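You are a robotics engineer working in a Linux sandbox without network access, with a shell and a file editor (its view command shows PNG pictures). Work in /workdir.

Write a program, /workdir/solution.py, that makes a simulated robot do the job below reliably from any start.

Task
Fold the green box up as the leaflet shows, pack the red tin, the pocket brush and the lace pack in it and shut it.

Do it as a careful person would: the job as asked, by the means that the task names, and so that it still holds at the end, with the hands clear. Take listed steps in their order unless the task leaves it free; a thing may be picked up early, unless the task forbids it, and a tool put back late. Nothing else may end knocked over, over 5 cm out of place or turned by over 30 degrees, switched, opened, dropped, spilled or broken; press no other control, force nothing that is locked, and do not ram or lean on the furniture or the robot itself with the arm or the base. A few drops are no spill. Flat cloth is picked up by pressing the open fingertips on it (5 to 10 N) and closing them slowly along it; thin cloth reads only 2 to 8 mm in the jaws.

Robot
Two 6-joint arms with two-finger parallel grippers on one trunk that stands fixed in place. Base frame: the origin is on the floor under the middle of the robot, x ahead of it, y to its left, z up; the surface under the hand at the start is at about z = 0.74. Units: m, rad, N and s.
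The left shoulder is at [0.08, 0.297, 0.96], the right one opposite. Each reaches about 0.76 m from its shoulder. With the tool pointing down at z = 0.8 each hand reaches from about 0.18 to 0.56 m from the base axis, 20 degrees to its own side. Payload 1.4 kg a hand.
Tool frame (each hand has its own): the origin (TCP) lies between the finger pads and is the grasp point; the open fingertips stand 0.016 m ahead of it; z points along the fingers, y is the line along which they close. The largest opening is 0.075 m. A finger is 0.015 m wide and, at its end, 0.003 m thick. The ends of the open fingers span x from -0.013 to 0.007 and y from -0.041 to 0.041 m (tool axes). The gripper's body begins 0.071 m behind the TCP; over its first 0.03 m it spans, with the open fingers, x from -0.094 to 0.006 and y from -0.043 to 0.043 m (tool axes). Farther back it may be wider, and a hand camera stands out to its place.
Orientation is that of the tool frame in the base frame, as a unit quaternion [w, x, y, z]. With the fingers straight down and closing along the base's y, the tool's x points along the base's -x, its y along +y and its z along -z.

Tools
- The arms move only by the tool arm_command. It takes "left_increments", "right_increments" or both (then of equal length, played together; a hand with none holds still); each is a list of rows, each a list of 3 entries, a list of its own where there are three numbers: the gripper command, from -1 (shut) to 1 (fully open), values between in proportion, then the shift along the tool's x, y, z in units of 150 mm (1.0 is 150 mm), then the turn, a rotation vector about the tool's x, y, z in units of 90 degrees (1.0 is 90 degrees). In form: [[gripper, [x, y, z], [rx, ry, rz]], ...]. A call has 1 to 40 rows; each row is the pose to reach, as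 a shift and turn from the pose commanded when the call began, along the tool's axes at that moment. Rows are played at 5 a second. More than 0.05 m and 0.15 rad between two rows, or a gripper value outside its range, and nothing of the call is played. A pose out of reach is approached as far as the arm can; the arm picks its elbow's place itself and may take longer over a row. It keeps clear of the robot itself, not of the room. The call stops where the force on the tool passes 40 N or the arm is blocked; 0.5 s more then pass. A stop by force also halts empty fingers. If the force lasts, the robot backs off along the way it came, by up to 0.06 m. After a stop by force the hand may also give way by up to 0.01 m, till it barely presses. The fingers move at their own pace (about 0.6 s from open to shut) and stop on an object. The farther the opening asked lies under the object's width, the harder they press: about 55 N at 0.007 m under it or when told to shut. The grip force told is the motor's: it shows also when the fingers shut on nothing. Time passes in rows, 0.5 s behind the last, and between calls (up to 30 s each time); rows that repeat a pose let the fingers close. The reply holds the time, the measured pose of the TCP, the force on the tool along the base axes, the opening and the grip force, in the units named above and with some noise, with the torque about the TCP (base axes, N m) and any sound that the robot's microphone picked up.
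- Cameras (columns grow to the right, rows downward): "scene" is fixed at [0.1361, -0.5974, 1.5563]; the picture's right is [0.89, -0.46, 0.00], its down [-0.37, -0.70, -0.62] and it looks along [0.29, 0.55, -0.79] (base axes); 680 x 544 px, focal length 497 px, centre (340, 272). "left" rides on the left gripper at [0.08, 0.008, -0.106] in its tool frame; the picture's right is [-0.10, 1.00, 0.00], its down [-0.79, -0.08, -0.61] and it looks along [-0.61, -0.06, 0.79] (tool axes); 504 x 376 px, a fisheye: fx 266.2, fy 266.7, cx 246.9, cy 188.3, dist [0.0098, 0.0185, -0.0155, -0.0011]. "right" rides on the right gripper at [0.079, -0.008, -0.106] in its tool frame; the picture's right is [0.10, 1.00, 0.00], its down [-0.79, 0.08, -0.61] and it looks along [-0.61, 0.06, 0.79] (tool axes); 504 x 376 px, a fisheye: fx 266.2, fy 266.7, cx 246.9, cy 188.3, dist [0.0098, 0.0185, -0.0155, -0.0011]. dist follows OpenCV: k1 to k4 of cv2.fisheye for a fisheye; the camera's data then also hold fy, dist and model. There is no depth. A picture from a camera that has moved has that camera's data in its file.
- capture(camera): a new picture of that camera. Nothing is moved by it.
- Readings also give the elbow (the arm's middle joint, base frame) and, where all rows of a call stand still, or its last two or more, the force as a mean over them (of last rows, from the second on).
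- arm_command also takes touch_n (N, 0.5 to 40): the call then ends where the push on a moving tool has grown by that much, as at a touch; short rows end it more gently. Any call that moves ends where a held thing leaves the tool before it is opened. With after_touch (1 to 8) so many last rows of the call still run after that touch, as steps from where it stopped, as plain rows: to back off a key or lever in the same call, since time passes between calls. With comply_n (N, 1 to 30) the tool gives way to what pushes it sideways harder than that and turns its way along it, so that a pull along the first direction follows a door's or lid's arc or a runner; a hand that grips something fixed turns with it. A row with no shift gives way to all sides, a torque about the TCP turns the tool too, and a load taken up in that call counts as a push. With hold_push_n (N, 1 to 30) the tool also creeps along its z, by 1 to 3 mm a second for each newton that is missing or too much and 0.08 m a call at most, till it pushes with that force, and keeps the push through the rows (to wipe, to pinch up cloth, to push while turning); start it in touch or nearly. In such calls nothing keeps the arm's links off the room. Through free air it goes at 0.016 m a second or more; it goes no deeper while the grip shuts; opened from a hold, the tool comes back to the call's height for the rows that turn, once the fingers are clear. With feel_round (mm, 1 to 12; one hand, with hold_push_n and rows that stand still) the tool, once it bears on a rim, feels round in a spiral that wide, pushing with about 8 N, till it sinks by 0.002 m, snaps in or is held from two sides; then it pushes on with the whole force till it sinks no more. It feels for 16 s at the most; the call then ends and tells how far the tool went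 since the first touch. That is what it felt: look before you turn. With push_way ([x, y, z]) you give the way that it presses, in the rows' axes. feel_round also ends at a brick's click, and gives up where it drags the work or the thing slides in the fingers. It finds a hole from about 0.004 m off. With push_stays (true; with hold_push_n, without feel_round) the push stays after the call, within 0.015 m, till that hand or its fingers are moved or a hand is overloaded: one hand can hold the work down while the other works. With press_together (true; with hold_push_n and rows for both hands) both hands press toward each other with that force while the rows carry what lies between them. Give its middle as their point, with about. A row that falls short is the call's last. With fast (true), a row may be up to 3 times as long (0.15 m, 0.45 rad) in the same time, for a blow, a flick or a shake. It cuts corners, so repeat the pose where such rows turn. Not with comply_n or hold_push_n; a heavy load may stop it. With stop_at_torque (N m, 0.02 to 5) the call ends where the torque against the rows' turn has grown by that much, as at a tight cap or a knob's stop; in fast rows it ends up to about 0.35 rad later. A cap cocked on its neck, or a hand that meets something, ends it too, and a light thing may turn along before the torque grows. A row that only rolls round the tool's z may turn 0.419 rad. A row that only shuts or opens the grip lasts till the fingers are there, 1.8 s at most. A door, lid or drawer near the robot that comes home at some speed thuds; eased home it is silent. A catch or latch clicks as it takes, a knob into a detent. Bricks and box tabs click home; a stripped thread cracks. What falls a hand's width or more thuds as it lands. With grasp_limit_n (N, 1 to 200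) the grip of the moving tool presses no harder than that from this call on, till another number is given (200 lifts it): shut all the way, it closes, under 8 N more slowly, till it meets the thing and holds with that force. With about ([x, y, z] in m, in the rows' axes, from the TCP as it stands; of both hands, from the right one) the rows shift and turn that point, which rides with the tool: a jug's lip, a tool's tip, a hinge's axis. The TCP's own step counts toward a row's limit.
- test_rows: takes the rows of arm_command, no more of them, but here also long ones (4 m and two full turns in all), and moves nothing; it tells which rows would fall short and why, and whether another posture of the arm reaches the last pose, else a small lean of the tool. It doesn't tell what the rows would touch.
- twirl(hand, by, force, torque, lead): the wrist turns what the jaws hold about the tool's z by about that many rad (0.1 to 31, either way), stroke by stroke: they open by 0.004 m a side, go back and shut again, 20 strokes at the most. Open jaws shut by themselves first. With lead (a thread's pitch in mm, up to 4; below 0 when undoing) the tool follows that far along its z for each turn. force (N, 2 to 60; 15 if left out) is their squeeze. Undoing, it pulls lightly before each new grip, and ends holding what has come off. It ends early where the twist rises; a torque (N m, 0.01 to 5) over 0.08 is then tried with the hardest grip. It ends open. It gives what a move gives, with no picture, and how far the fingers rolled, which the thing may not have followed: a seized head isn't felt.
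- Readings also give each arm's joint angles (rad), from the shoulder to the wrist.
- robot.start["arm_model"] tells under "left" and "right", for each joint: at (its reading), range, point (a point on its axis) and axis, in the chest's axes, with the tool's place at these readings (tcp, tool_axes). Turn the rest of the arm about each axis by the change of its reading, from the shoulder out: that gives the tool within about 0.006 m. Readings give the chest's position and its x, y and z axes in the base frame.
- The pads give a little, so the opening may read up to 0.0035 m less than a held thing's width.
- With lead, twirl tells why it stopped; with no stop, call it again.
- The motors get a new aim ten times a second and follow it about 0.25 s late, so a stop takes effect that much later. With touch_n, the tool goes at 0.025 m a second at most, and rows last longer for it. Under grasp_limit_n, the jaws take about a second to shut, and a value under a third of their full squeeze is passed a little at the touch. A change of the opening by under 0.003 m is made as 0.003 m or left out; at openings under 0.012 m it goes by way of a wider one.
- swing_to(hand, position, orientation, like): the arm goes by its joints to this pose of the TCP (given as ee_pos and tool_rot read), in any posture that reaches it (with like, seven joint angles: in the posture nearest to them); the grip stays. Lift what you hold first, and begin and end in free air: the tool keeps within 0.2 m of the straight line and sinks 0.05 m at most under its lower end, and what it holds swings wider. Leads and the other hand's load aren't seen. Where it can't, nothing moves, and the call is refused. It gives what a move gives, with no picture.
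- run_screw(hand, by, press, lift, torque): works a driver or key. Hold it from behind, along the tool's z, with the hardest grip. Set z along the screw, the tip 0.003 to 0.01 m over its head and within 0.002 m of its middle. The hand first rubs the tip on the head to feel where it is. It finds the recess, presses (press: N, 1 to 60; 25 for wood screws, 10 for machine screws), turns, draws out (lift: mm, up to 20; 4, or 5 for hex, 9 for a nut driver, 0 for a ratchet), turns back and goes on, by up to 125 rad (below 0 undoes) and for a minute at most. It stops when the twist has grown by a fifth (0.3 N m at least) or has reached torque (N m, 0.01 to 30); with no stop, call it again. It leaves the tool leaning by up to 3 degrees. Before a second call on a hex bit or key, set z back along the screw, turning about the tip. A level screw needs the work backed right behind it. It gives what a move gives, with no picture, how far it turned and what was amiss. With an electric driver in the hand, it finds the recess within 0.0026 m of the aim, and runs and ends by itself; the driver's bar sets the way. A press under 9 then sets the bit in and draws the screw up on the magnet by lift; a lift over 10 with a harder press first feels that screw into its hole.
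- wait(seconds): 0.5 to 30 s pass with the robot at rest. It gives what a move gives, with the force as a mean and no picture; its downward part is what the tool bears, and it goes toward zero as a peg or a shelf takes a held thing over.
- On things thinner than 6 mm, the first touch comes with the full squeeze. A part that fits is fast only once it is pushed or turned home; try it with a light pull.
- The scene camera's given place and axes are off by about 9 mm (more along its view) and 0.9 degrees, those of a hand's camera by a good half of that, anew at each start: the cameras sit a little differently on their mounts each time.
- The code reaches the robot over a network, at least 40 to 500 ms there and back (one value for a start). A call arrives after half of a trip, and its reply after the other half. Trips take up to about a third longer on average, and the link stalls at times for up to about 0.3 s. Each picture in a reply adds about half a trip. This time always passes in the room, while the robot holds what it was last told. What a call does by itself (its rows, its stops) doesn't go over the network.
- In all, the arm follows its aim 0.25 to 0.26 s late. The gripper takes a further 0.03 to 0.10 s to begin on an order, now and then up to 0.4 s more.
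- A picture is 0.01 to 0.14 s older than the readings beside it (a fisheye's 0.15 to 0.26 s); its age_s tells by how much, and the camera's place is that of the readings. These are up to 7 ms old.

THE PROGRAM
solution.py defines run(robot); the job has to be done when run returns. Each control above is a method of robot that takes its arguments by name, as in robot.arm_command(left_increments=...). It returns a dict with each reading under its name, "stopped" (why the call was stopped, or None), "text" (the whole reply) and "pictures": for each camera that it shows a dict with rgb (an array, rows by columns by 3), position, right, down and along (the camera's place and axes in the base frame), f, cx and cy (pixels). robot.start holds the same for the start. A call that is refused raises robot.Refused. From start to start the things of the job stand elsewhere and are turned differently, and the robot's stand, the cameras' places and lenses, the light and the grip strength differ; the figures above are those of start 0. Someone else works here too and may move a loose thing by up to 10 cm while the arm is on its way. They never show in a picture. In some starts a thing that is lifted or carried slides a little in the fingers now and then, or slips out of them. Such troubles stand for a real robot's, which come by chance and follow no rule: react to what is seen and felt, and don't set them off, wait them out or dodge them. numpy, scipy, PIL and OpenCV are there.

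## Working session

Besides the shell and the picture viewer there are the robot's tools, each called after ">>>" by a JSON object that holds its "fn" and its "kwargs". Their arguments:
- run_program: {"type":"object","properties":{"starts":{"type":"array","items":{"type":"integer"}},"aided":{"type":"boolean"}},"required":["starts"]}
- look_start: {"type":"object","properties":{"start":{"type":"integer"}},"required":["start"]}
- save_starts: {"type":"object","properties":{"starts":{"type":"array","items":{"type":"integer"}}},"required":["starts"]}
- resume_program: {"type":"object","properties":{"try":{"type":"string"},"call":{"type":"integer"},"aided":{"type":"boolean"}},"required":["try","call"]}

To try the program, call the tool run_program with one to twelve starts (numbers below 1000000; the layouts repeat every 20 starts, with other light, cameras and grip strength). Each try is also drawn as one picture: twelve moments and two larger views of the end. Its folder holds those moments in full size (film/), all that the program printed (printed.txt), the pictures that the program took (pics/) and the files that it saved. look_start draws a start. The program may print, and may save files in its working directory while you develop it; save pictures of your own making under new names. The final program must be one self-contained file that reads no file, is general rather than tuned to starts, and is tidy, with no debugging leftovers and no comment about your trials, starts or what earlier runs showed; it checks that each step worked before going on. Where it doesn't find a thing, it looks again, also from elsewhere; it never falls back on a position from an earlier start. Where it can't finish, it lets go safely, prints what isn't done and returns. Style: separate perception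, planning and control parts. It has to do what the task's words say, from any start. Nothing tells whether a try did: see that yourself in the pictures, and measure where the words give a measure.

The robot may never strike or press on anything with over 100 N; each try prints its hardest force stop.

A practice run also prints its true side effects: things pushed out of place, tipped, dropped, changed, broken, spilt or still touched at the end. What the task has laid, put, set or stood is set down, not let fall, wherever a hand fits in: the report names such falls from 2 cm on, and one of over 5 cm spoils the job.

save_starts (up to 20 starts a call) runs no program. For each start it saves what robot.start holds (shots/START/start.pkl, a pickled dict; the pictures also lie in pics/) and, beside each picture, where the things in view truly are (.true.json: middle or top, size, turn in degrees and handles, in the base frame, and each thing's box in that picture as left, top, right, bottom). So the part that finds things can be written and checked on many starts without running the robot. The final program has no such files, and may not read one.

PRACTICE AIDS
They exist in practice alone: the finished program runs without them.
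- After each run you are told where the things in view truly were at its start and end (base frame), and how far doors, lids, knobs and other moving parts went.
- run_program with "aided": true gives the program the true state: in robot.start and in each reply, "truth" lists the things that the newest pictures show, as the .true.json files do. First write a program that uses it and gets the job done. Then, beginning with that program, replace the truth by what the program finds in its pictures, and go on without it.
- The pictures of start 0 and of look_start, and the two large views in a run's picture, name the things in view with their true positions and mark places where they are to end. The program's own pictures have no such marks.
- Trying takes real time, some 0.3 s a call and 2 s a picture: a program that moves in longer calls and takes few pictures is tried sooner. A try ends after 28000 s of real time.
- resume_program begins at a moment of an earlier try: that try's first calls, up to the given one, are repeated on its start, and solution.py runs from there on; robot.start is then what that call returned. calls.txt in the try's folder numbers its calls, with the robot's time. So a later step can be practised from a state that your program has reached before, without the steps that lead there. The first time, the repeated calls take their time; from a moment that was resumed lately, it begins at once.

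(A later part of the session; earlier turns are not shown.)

```bash
cd /workdir && cat src/f_folds.py
```

```text
# =============================================================================
# Planning: the strokes that fold a crease
# =============================================================================

KEEP = 0.57  # the share of a held fold that the card keeps
HOOKED = 82  # the front wall stands this steeply only while the inner wall hooks over the ears
CURLED = 70  # the rim and the inner wall together keep this much of a fold only once the rim's crease has given
ROLLED = {"front": 90, "rim": 90, "inner": 90}
PALM = (-90, 0, -71)  # the edge of the gripper's body, in mm in the tool's frame
GOODS_SQUEEZE = 9.0


def polar(radius, degrees):
    return radius * np.array([math.cos(math.radians(degrees)), math.sin(math.radians(degrees))])


def spaced(first, last, step):
    return np.linspace(first, last, max(1, math.ceil(abs(last - first) / step)) + 1)


class Stance:
    """How a hand stands at a crease: spun about its fingers, and tilted along the crease.

    Points are (x, z) in mm in the crease's frame; `lean` turns the hand the way the crease folds.
    """

    def __init__(self, crease, spin, tilt):
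        self.crease = crease
        self.R = turn((1, 0, 0), tilt) @ axes_zy(-UP, (1, 0, 0)) @ turn(UP, spin)
        self.outer = round(self.R[0, 1])
        slope = self.R[2, 0] if abs(tilt) < 60 else 0
        self.corner = TIP[0] if abs(slope) < 0.05 else TIP_CORNERS[int(slope < 0)]

    def way(self, point, lean, gap, finger=0, opening=None, force=(0, 0)):
        """Puts the outer (1) or inner (-1) fingertip, or the middle between them (0), on a point."""
        at = (self.corner, self.outer * finger * gap / 2, 16)
        way = place(self.crease.R @ turn((0, -1, 0), lean) @ self.R, self.crease([point[0] * MM, 0, point[1] * MM]),
                    gap if opening is None else opening, at)
        return way.pushing(self.crease.R @ [force[0], 0, force[1]], at)


def pry(stance, length, angle, top):
    """Lifts a panel off the table: one fingertip presses it by the crease, the other grips its edge."""
    foot, gap = 5.0, length - 5.0

    def held(lean, opening, press):
        point = polar(foot + lean / 12, lean) + polar(1.5, lean + 90)
        return stance.way(point, lean - 3, gap, -1, opening, (0, -press))

    def spread(height, inner=0.0, outer=0.0):
        way = stance.way((foot - 2, height), -2.7, gap + 8, -1, force=(0, -inner))
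        return way.pushing(-UP * outer, (stance.corner, stance.outer * (gap + 8) / 2, 16))

    eased = 0.55 * top + 8
    gripping = held(0, 0, 20).pushing(-UP * 3, (stance.corner, stance.outer * gap / 2, 16))
    return [Stroke([spread(30 + length * math.sin(math.radians(angle))), spread(10)], 10),
            Stroke([spread(1.5), spread(1.5, 20, 3)], 5),
            Stroke([gripping] * 3, 10, hold=0.5, grasp_limit_n=7),
            Stroke([held(2, 0, 21)] * 3, 10, hold=0.5, grasp_limit_n=16),
            Stroke([held(lean, 0, 21) for lean in spaced(2, top, 10)], 6, hold=2.0 if top > 45 else 7.0),
            Stroke([held(eased, 0, 18)], 10),
            Stroke([held(eased, gap + 12, 6), held(eased, gap + 12, 0).backed(25)], 10, grasp_limit_n=200)]


def swing(stance, radius, angle, top, press, hold):
    """Turns a clamped panel about its crease, holds it there, eases it back and lets go."""
    def held(at, gap=0, force=0):
        return stance.way(polar(radius, at), at - 90, gap).pushing(-UP * force)

    rest = max(KEEP * top + 3, min(angle, 80))
    return [Stroke([held(at, 0, press) for at in spaced(angle, top, 12)], 11, hold=hold),
            Stroke([held(at) for at in spaced(top, rest, 12)] + [held(rest, gap) for gap in (12, 20, 28)], 12)]


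def raise_and_swing(stance, length, angle, top, press):
    """Shuts the jaws on a half-raised panel while lifting with its edge, then swings it on to `top`.

    While the panel is low, it rises only by the friction of the inner finger, which bears on it with `press`.
    """
    depth = min(length * math.sin(math.radians(angle)) - 3, 24)

    def closing(at, slack=0.0, force=0.0):
        gap = depth / math.tan(math.radians(at)) + 3 / math.sin(math.radians(at))
        tip = polar(length, at) + [1.5 + slack, -depth]
        return stance.way(tip, 0, min(gap + 2 * slack, 75), 1, force=(0, -force))

    around = closing(angle, 6)
    rising = np.degrees(np.arctan2(depth, spaced(depth / math.tan(math.radians(angle)), 0, 3.5)))
    strokes = [Stroke([around.backed(depth + 15), around], 10),
               Stroke([closing(at, 0, np.interp(at, (30, 70), (press, 3))) for at in rising], 6),
               *swing(stance, length - depth, 90, top, 4, 7.0)]
    return strokes + [Stroke([strokes[-1].ways[-1].backed(depth + 15)], 15)]


def fold_over(stance, length, angle, top, steepest):
    """One fingertip stands on the parent panel while the other closes on a standing panel and presses it far over."""
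    foot = min(57, 66 - length * math.cos(math.radians(angle)))
    stand, flat = np.array([-foot, 2.8]), steepest + 90

    def way(at, slack=0.0, press=1.0):
        late = max(at - flat, 0) / (top - flat)
        if late:
            span = polar(polar(1, flat) @ stand, at) + polar(1.5, at - 90) - stand
            lean, gap = math.degrees(math.atan2(span[1], span[0])), np.linalg.norm(span)
        else:
            lean = np.interp(at, (angle, 105), (4, steepest))
            gap = min((polar(length, at) - stand) @ polar(1, lean) + 1.5 + slack, 75)
        held = stance.way(stand, lean, gap, -1, gap - late * press, press * np.array([-4 * late, -20 + 10 * late]))
        return held.pushing(-UP * 18 * late * press, (stance.corner, stance.outer * gap / 2, 16))

    around, free = way(angle, 12, 0), way(angle, 75, 0)
    return [Stroke([around.backed(length + 12), around.backed(8)], 10), Stroke([around, way(angle, 12)], 5),
            Stroke([way(at) for at in np.r_[spaced(angle, flat, 10), spaced(flat, top, 9)[1:]]], 5, hold=8.0),
            Stroke([way(at, 2, 0.7) for at in spaced(top, 100, 15)[1:]] + [free, free.backed(length + 12)], 10)]


def press_over(stance, length, angle, top):
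    """Presses on the edge of a standing panel and walks it over and down."""
    def on_edge(at, force, above=0.0):
        tip = polar(length, at) + [1.5, 1.5 * abs(math.cos(math.radians(at))) + above]
        return stance.way(tip, 0, 0, force=(-0.25 * force if at < 115 else 0, -force))

    rest = KEEP * top
    return [Stroke([on_edge(angle, 0, 25), on_edge(angle, 0, 5)], 10),
            Stroke([on_edge(angle, 0), on_edge(angle + 2, 5)], 4),
            Stroke([on_edge(at, np.interp(at, (110, 150), (5, 8))) for at in spaced(angle, top, 12)[1:]], 6, hold=9.0,
                   firm=10, settle=1.2),
            Stroke([on_edge(at, 0) for at in spaced(top, rest + 15, 10)] + [on_edge(rest + 15, 0, 25)], 8)]


def ear_radius(stance):
    """How far from its crease an ear is held, so that the slanted edge of the finger stays clear of the side wall."""
    slant = stance.R @ [-1, 0, -1]
    return max(36.0, 21.5 - 22 * slant[2] / abs(slant[1]))


def roll_ear(stance, angle, top):
    """Clamps an upright ear from above and rolls it about its crease."""
    around = stance.way(polar(ear_radius(stance), angle), angle - 90, 30)
    strokes = [Stroke([around.backed(40), around], 10), *swing(stance, ear_radius(stance), angle, top, 2, 6.0)]
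    return strokes + [Stroke([strokes[-1].ways[-1].backed(40)], 15)]


def carry(stance, angle, lean, shift):
    """Clamps a standing wall and slides the whole box by a rigid shift."""
    opening = 28 + 24 * abs(math.cos(math.radians(angle - lean)))
    around = stance.way(polar(46, angle) - polar(12, 90 + lean), lean, opening)
    held = stance.way(polar(34, 90 + lean), lean, 0)
    count = math.ceil(max(np.linalg.norm((shift @ held.pose).minus(held.pose) * [1, 1, 1, 0, 0, 0.3]) / 0.03, 1))
    ways = [Way((held.pose.towards(shift @ held.pose, share)).shifted(UP * MM), 0.0)
            for share in np.arange(count + 1) / count]
    free = around.moved(shift)
    return [Stroke([around.backed(40), around], 10), Stroke([held] * 2, 4), Stroke(ways, 12), Stroke([free] * 2, 4),
            Stroke([free.backed(40)], 12)]


def square(stance, angle):
    """Clamps a wall that leans outward and stands it upright."""
    around = stance.way(polar(46, (angle + 90) / 2) - [0, 12], 0, 40)
    held, free = (stance.way(polar(34, 93), 3, gap) for gap in (0, 28))
    return [Stroke([around.backed(40), around], 10), Stroke([held] * 3, 4, hold=4.0),
            Stroke([free, free, free.backed(40)], 12)]


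def on_inner(stance, up, over, down, inset, lean, slack):
    """Puts one fingertip on the inner wall, `inset` mm from its edge, the other `slack` mm off the front wall."""
    top, slope, across = polar(PANELS["front"].length, up), up + over + down, polar(1, lean)
    edge = top + polar(PANELS["rim"].length, up + over) + polar(PANELS["inner"].length, slope)
    slope = max(slope, 105 + lean)
    inset = min(inset, edge[1] - 2.5) if slope < 90 else inset
    tip = edge - polar(inset, slope) + polar(3, slope - 90) + polar(2.1, lean - 45)
    gap = (top + polar(1.5, up - 90) - tip) @ across + slack
    gap = float(np.clip(min(gap, (tip[1] - 8) / max(-across[1], 0.01)), 0, 75))
    return stance.way(tip, lean, gap, -1).folding({"front": up, "rim": over, "inner": down})


def through(make, stance, *stages):
    """Waypoints made from rows of values, and from those between the rows."""
    columns = np.array(stages, float).T
    return [make(stance, *(np.interp(at, range(len(stages)), column) for column in columns))
            for at in spaced(0, len(stages) - 1, 0.34)]


def raise_front(stance, pried, inset):
    """Raises the front wall by the inner wall's edge, then anew from near the rim, so that the rim's crease gives."""
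    rising = through(on_inner, stance, (0, 0, pried, 18, -30, -75), (35, 6, pried + 8, 18, -30, -75),
                     (65, 8, pried + 12, 18, -30, -75), (88, 8, 33, 17, -30, -75))
    again = through(on_inner, stance, (32, 0, 20, inset, -30, 10), (60, 2, 22, inset, -30, 15),
                    (90, 5, 25, inset, -30, 26))
    breaking = through(on_inner, stance, (90, 15, 36, inset, -30, 26), (90, 50, 42, inset, -30, 22))
    outward = stance.crease.R[:, 0] * MM
    before, off, anew = (Way(way.pose.shifted(outward * 12), way.opening) for way in (rising[0], rising[3], again[0]))
    return [Stroke([before.raised(35), before]), Stroke(rising, 8, hold=3.0, firm=8),
            Stroke(rising[-3:3:-2] + [off, anew]), Stroke(again, 8, firm=8),
            Stroke(breaking, 4, firm=15, settle=1.5, or_past=True)]


def click_tabs(stance):
    """Squeezes the tabs over the base to their slots, then leans the hand so that its inner finger draws them in."""
    def pinch(gap):
        return stance.way((0, 18), 2, gap, 1, gap if gap > 10 else 0).folding(ROLLED)

    def lever(lean, squeeze, press=16):
        gap = (9.8 + 40 * math.sin(math.radians(lean))) / math.cos(math.radians(lean))
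        held = stance.way(np.array([1.5, PANELS["front"].length]) + polar(40, lean - 90), lean, gap, 1, 0, (0, -press))
        held.wrench[3:] += stance.crease.R @ [0, -44 * MM * squeeze, 0]
        return held.folding(ROLLED)

    eased, free = stance.way((-3.4, 19), 0, 25).folding(ROLLED), stance.way((-6, 22), 0, 75).folding(ROLLED)
    return [Stroke([pinch(gap) for gap in (19, 15, 9.8, 9.8, 9.8, 9.8)], 5, grasp_limit_n=30),
            Stroke([lever(0, 0), lever(0, 20), lever(3, 30), lever(5, 30), lever(7, 30)], 5, until_click=True),
            Stroke([lever(lean, 45) for lean in (8, 10, 12, 13)], 5, until_click=True, grasp_limit_n=45),
            Stroke([lever(5, 20, 8), eased] + [free] * 3 + [free.backed(70)], 12, grasp_limit_n=200)]


def roll_over(stance, front, curl, inset):
    """Raises the front wall, rolls the inner wall down behind the ears and clicks its tabs home."""
    rolling = through(on_inner, stance, (90, 70, 38, 40, -28, 18), (90, 86, 36, 34, -22, 12), (90, 90, 42, 18, -10, 5),
                      (90, 90, 50, 14, 2, 0), (90, 90, 62, 14, 2, 0), (90, 88, 74, 14, 2, 0))
    if front >= HOOKED:
        before = on_inner(stance, 90, 90, 42, 18, 0, 8)
        rising, rolling = [Stroke([before.raised(50), before])], rolling[7:]
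    else:
        rising = raise_front(stance, min(curl, 25), inset)
    return [*rising, Stroke(rolling, 5, firm=10, within=18), *click_tabs(stance)]


def roll_again(stance, front):
    """Stands up a front wall that has sprung back curled and takes it between the jaws.

    The gripper's body presses on the rim while the hand leans, which leaves the rim room to come down flat.
    """
    def behind(up, off=0.0):
        tip = polar(PANELS["front"].length, up) - polar(11, max(up, 60)) + polar(2 + off, up - 90)
        return stance.way(tip, -30, 70, 1).folding({"front": up})

    def astride(height, lean, gap):
        return stance.way((1.5, height), lean, gap, 1).folding(ROLLED)

    def palm(lean, squeeze, press, opening=0):
        gap = (9.8 + 30 * math.sin(math.radians(lean))) / math.cos(math.radians(lean))
        held = stance.way(np.array([1.5, PANELS["front"].length]) + polar(18, lean - 90), lean, gap, 1, opening)
        held = held.pushing(-UP * press, PALM)
        held.wrench[3:] += stance.crease.R @ [0, -34 * MM * squeeze, 0]
        return held.folding(ROLLED)

    closing = [astride(*stage) for stage in ((48, -25, 52), (48, -12, 44), (43, -4, 42), (40, 0, 34), (40, 0, 22))]
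    eased, free = palm(12, 10, 24, 22), stance.way((-6, 40), 0, 60).folding(ROLLED)
    return [Stroke([behind(front, 12).backed(35), behind(front, 12)]),
            Stroke([behind(up) for up in spaced(front, 90, 10)] + closing, 5, firm=6, within=18),
            Stroke([astride(40, 0, 14)] + [palm(0, 0, 8)] * 4, 5, grasp_limit_n=30),
            Stroke([palm(0, 20, 24)] + [palm(lean, 30, 34) for lean in (3, 5, 7, 9)], 5, until_click=True),
            Stroke([palm(lean, 45, 36) for lean in (10, 12, 14, 16)], 5, until_click=True, grasp_limit_n=45),
            Stroke([eased] * 4 + [palm(6, 0, 0, 28), free, free, free.backed(60)], 12, grasp_limit_n=200)]


def lid_point(back, lid, along, off):
    """A point so many mm along the lid and off its outside, in the frame of the back wall's crease."""
    return polar(PANELS["back"].length, back) + polar(along, back + lid) + polar(off, back + lid - 90)


def flap_point(back, lid, flap, along, off):
    slope = back + lid + flap
    return lid_point(back, lid, PANELS["lid"].length, 0) + polar(along, slope) + polar(off, slope - 90)


def lift_lid(box, along, spin, tilt, top):
    """Starts the back wall's crease: the clamped flap lifts the lid off the table, pulling it straight."""
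    back, lid, flap = (box.angles[name] for name in ("back", "lid", "flap"))

    def held(at, gap=0, pull=0):
        folds = {"back": at, "lid": lid + pull * 3}
        stance = Stance(box.folded(folds).crease("flap", along), spin, tilt)
        return stance.way(polar(26, flap), flap - 90, gap, force=(pull, 0)).folding(folds)

    rest = KEEP * top - 9
    return [Stroke([held(back, 28).backed(40), held(back, 28)], 10), Stroke([held(back)] * 2),
            Stroke([held(at, 0, min(at - back, 16) / 8) for at in spaced(back, top, 8)], 12, hold=5.0),
            Stroke([held(at) for at in spaced(top, rest, 8)] + [held(rest, 32)] * 2 + [held(rest, 32).backed(45)], 14)]


def on_lid(stance, folds, lean, gap, off=0.0, force=0.0):
    """Puts the rear fingertip on the outside of the lid, or its flank under the lid's edge while that is low."""
    edge, slope = lid_point(folds["back"], folds["lid"], PANELS["lid"].length, 0), folds["back"] + folds["lid"]
    slope = max(slope, 106 + lean)
    blunt = 3 * max(1 - gap / 6, 0) * max(math.sin(math.radians(lean - slope + 270)), 0)
    tip = edge - polar(min(48, edge[1] - 18), slope) + polar(3 + blunt + off, slope - 90) + polar(2.1, lean - 135)
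    return stance.way(tip, lean, gap, 1, force=polar(force, slope + 105)).folding(folds)


def raise_back(stance, back, lid, top):
    """Stands the back wall up by pushing on the lid, holds it there and lets it spring back."""
    def way(wall, bend=0.0, off=0.0, force=0.0):
        return on_lid(stance, {"back": wall, "lid": lid + bend}, -50, 0, off, force)

    rest = KEEP * top - 7
    return [Stroke([way(back, 0, 14).backed(50), way(back, 0, 14)], 10),
            Stroke([way(wall, min(wall - back, 12), 0, 2) for wall in spaced(back, top, 9)], 9, hold=7.0, firm=5),
            Stroke([way(wall) for wall in spaced(top, rest, 10)] + [way(rest, 0, 18), way(rest, 0, 18).backed(60)], 14)]


def shut(stance, back, lid, flap):
    """Pushes the lid over with the rear fingertip; the front one folds the flap in behind the rim."""
    def way(wall, cover, lean, gap, off=0.0, force=0.0, tuck=flap):
        return on_lid(stance, {"back": wall, "lid": cover, "flap": tuck}, lean, gap, off, force)

    def tucking(cover, tuck, force):
        reach = lid_point(90, cover, 105, 3) - flap_point(90, cover, tuck, 33, 3)
        lean, gap = math.degrees(math.atan2(reach[1], reach[0])), np.linalg.norm(reach) - 3
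        push = polar(force, cover + 255)
        return way(90, cover, lean, gap, 0, 1, tuck).pushing(stance.crease.R @ [push[0], 0, push[1]],
                                                             (stance.corner, -stance.outer * gap / 2, 16))

    bent = min(lid + (90 - back) / 3, 50)
    before, flush = way(back, lid, -50, 0, 15), way(90, 90, 0, 51, tuck=90)
    rising = [way(wall, np.interp(wall, (back, 90), (lid, bent)), -50, 0, 0, 1.5) for wall in spaced(back, 90, 8)]
    over = [way(90, cover, -48, 0, 0, 2) for cover in spaced(bent, 55, 8)[1:]]
    reaching = [way(90, 55, -42, 72, 0, 2), way(90, 58, -22, 72, 0, 2), tucking(60, flap, 0)]
    retreat = [*reaching[::-1], way(90, 50, -50, 0, 4), *rising[::-1], before]
    return [Stroke([before.backed(50), before], 10), Stroke(rising + over, 8, firm=5), Stroke(reaching, 6, firm=5),
            Stroke([tucking(61, tuck, 5) for tuck in spaced(flap, 114, 11)[1:]], 5, firm=7, retreat=retreat,
                   settle=1.5),
            Stroke([tucking(cover, 114, 5) for cover in spaced(61, 76, 4)[1:]], 5, firm=7, within=7,
                   retreat=[tucking(61, 114, 5)] + retreat),
            Stroke([way(90, 79, 14, 54, 0, 2, 95), way(90, 84, 0, 54, 0, 3, 92)], 5),
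            Stroke([flush.pushing(-UP * force) for force in (4, 12)], 5, hold=1.5),
            Stroke([flush, flush.raised(60), flush.raised(140)], 10)]


def pin(R, point, force, drag, hold):
    """Presses the fingertips on a point of the card, and takes them off again."""
    down = place(R, point, 0)
    approach = [down.raised(12).backed(55), down.raised(8)]
    return [Stroke(approach, 15),
            Stroke([down, down.pushing(-UP * force), down.pushing(drag - UP * force)], 6, hold, within=28),
            Stroke([down] + approach[::-1], 15)]


def grip_on(item, R):
    """The tool pose whose pads lie over the middle of an item, the fingertips just clear of what it rests on."""
    pad, half = np.array([-3, 0, 8]) * MM, item.half[1]
    lowest = min((R @ (np.array([x * MM, y, TIP_AHEAD]) - pad))[2] for x in TIP_CORNERS for y in (-half, half))
    return Pose(item.pose.p + UP * (2.5 * MM - item.half[2] - lowest) - R @ pad, R)


def pick(item, R, slack):
    around = Way(grip_on(item, R), min(2 * (item.half[1] + slack * MM), MAX_GAP))
    held = Way(around.pose, 2 * item.half[1]).pushing(-UP * 1.2)
    return [Stroke([around.backed(20).raised(30), around.backed(20), around, around.pushing(-UP * 1.2)], 8),
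            Stroke([held] * 7, carrying=True, grasp_limit_n=GOODS_SQUEEZE),
            Stroke([held.raised(20), held.backed(20).raised(30)], carrying=True)]


def put(pose, width):
    held, free = Way(pose, width), Way(pose, width + 10 * MM)
    return [Stroke([held.backed(40).raised(45), held.backed(20).raised(10), held.raised(8)], carrying=True),
            Stroke([held, held.pushing(-UP * 2)], 4, carrying=True), Stroke([free] * 4, grasp_limit_n=200),
            Stroke([free.backed(20), free.backed(40).raised(45)], 10)]


def rake(item, way, distance, tilt, spin):
    """Draws an item some way nearer with the fingertips hooked behind it."""
    R = axes_zx(-UP - way * math.tan(math.radians(tilt)), way) @ turn(UP, spin)
    corner, hook = (TIP_CORNERS[1], 0, 16) if spin == 0 else TIP, 8 * MM
    behind = abs(way @ item.pose.R[:, :2]) @ item.half[:2] + hook * math.tan(math.radians(tilt + (spin != 0) * 12))
    first, last = (place(R, item.pose.p + way * (along - behind) + UP * (item.half[2] - hook), 0, corner)
                   for along in (-8 * MM, distance))
    return [Stroke([first.raised(25).backed(15), first.raised(14), first], 8), Stroke([last], 6),
            Stroke([last.raised(14), last.raised(25).backed(15)], 8)]
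```

```bash
cd /workdir && cat > /tmp/pk.py <<'E'
import glob,cv2,os,numpy as np
rows=[]
for r,lo,hi in (('281',760,853),('288',790,893)):
    fs=sorted([f for f in glob.glob('runs/122_start%s/pics/*.png'%r) if 'scene' not in f],key=lambda f:int(os.path.basename(f).split('_')[0]))
    fs=[f for f in fs if lo<=int(os.path.basename(f).split('_')[0])<=hi][-21:]
    ims=[]
    for f in fs:
        im=cv2.resize(cv2.imread(f),(270,201),interpolation=cv2.INTER_AREA); cv2.putText(im,r+' '+os.path.basename(f)[:5],(4,18),0,.6,(0,255,255),2); ims.append(im)
    while len(ims)%7: ims.append(ims[0]*0)
    rows+=[np.hstack(ims[i:i+7]) for i in range(0,len(ims),7)]
cv2.imwrite('/tmp/m.png',np.vstack(rows))
E
python3 /tmp/pk.py; for d in runs/122_*; do echo "$d $(ls $d/pics | grep png | sort -n | tail -36 | head -12| sed -E 's/_(.).*/\1/' | tr '\n' ' ')"; done
```

```text
runs/122_start281 738s 741r 745l 750r 767r 768s 771r 775l 778l 781l 784l 790l 
runs/122_start282 720r 730r 731s 734r 738l 743r 761r 762s 765r 769l 772l 775l 
runs/122_start283 695r 705r 706s 709r 713l 718r 735r 736s 739r 743l 746l 749l 
runs/122_start284 710r 711s 714r 717r 721l 726r 743r 745s 748r 752l 755l 758l 
runs/122_start285 781l 786r 803r 804s 807r 810r 814l 817l 820l 823l 831l 835l 
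runs/122_start288 789r 790s 793r 797l 800l 803l 806l 812l 820r 824l 827l 834l 
runs/122_start291 871r 875l 880r 897r 898s 901r 905l 908l 911l 914l 922l 926l 
runs/122_start292 810r 811s 814r 818l 823r 840r 841s 844r 847r 851l 854l 857l 
runs/122_start294 771r 781r 782s 785r 789l 794r 811r 812s 815r 819l 822l 825l 
runs/122_start295 736r 746r 747s 750r 754l 759r 776r 777s 780r 784l 787l 790l 
runs/122_start298 885r 895r 896s 899r 903l 908r 925r 926s 929r 933l 936l 939l 
runs/122_start299 811r 815l 820r 837r 838s 841r 845l 848l 851l 854l 862l 866l 
```

View /tmp/m.png

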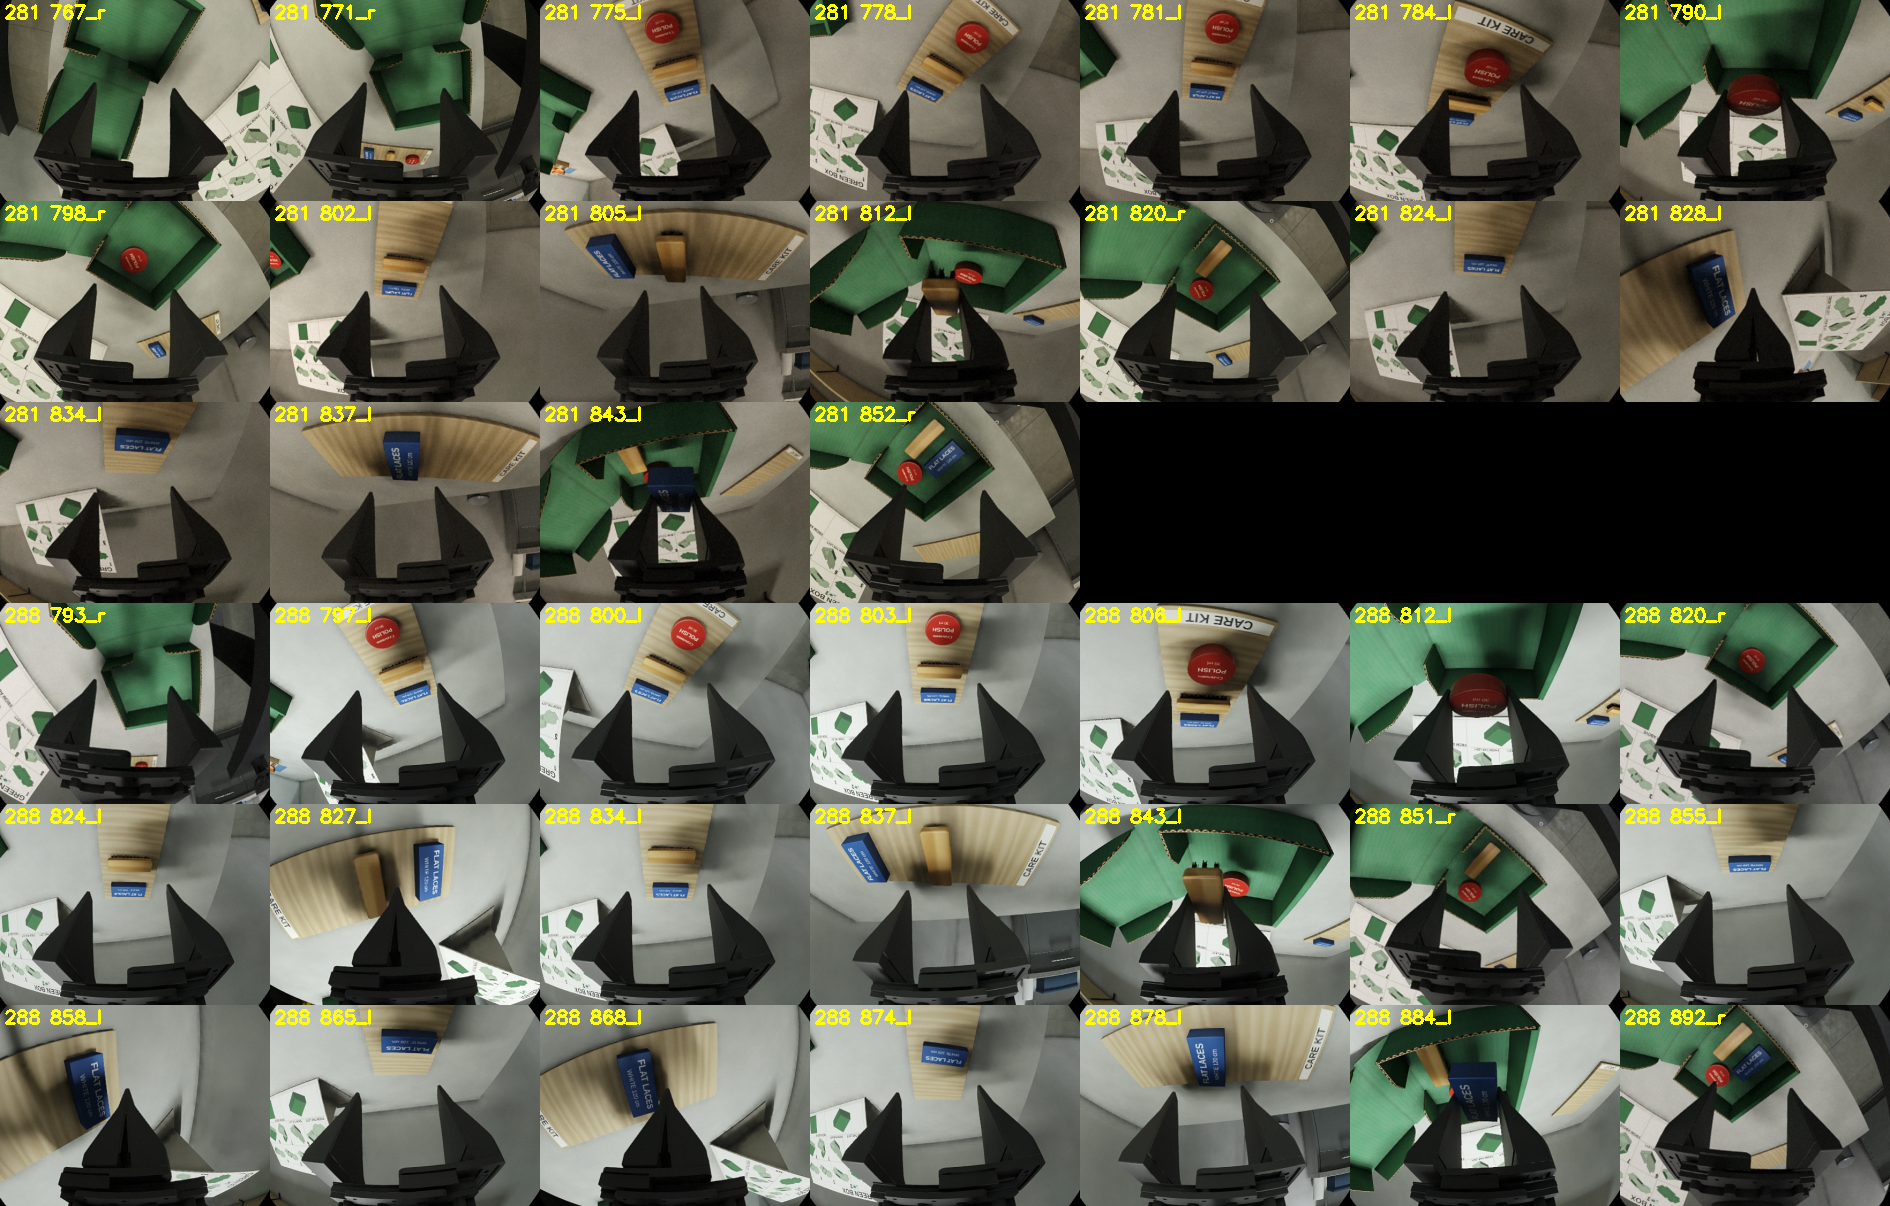

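```bash
cd /workdir && for d in runs/122_*; do cmp solution.py $d/solution.py; done && echo "identical to tested file"; sed -n 1,26p solution.py; grep -n "print(" solution.py; grep -niE "trial|debug|start [0-9]|earlier run|todo" solution.py; for f in $(grep -l "Stopped" runs/*/printed.txt); do d=$(dirname $f); grep -q "class Spy" $d/solution.py || echo "$d: $(cat $f | tr '\n' '|' | cut -c1-160)"; done; echo; for d in runs/*; do grep -q -E "class Spy|truth" $d/solution.py || echo -n "$(basename $d) "; done
```

```text
identical to tested file
"""Folds a flat green mailer box, packs a tin, a brush and a lace pack in it, and shuts it.

Perception fits a hinged model of the box to the pictures, planning chooses among the ways to make each fold, and
control plays the chosen strokes on the soft arms. The job looks at the box after every stroke before it goes on.
"""

import contextlib
import copy
import functools
import itertools
import math
import re

import cv2
import numpy as np
from scipy.optimize import least_squares

MM = 0.001
UP = np.array([0.0, 0.0, 1.0])
HANDS = ("left", "right")


class Failure(Exception):
    """A step could not be completed."""


2380:            print("The front wall's tabs were not heard to click home.")
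2488:            print("Stopped: %s. Not done: %s." % (trouble, ", ".join(name for name, _ in steps[count:])))
2494:            print("The %s hand could not be taken back: %s." % (hand, trouble))
runs/075_start57: Stopped: the flat box cannot be made out. Not done: finding the box, sides up, ears in, front wall, flap and wings, back wall, packing, shutting.|
runs/075_start58: Stopped: rolling the front wall over: it stands at 55 degrees. Not done: front wall, flap and wings, back wall, packing, shutting.|
runs/099_start219: Stopped: the front wall does not stay up. Not done: front wall, flap and wings, back wall, packing, shutting.|
runs/118_start254: Stopped: the flat box cannot be made out. Not done: finding the box, sides up, ears in, front wall, flap and wings, back wall, packing, shutting.|

074_start46 074_start50 075_start40 075_start41 075_start53 075_start54 075_start57 075_start58 099_start201 099_start203 099_start204 099_start205 099_start206 099_start208 099_start210 099_start211 099_start212 099_start215 099_start218 099_start219 118_start240 118_start242 118_start243 118_start246 118_start247 118_start249 118_start250 118_start253 118_start254 118_start256 118_start257 118_start259 122_start281 122_start282 122_start283 122_start284 122_start285 122_start288 122_start291 122_start292 122_start294 122_start295 122_start298 122_start299 
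```

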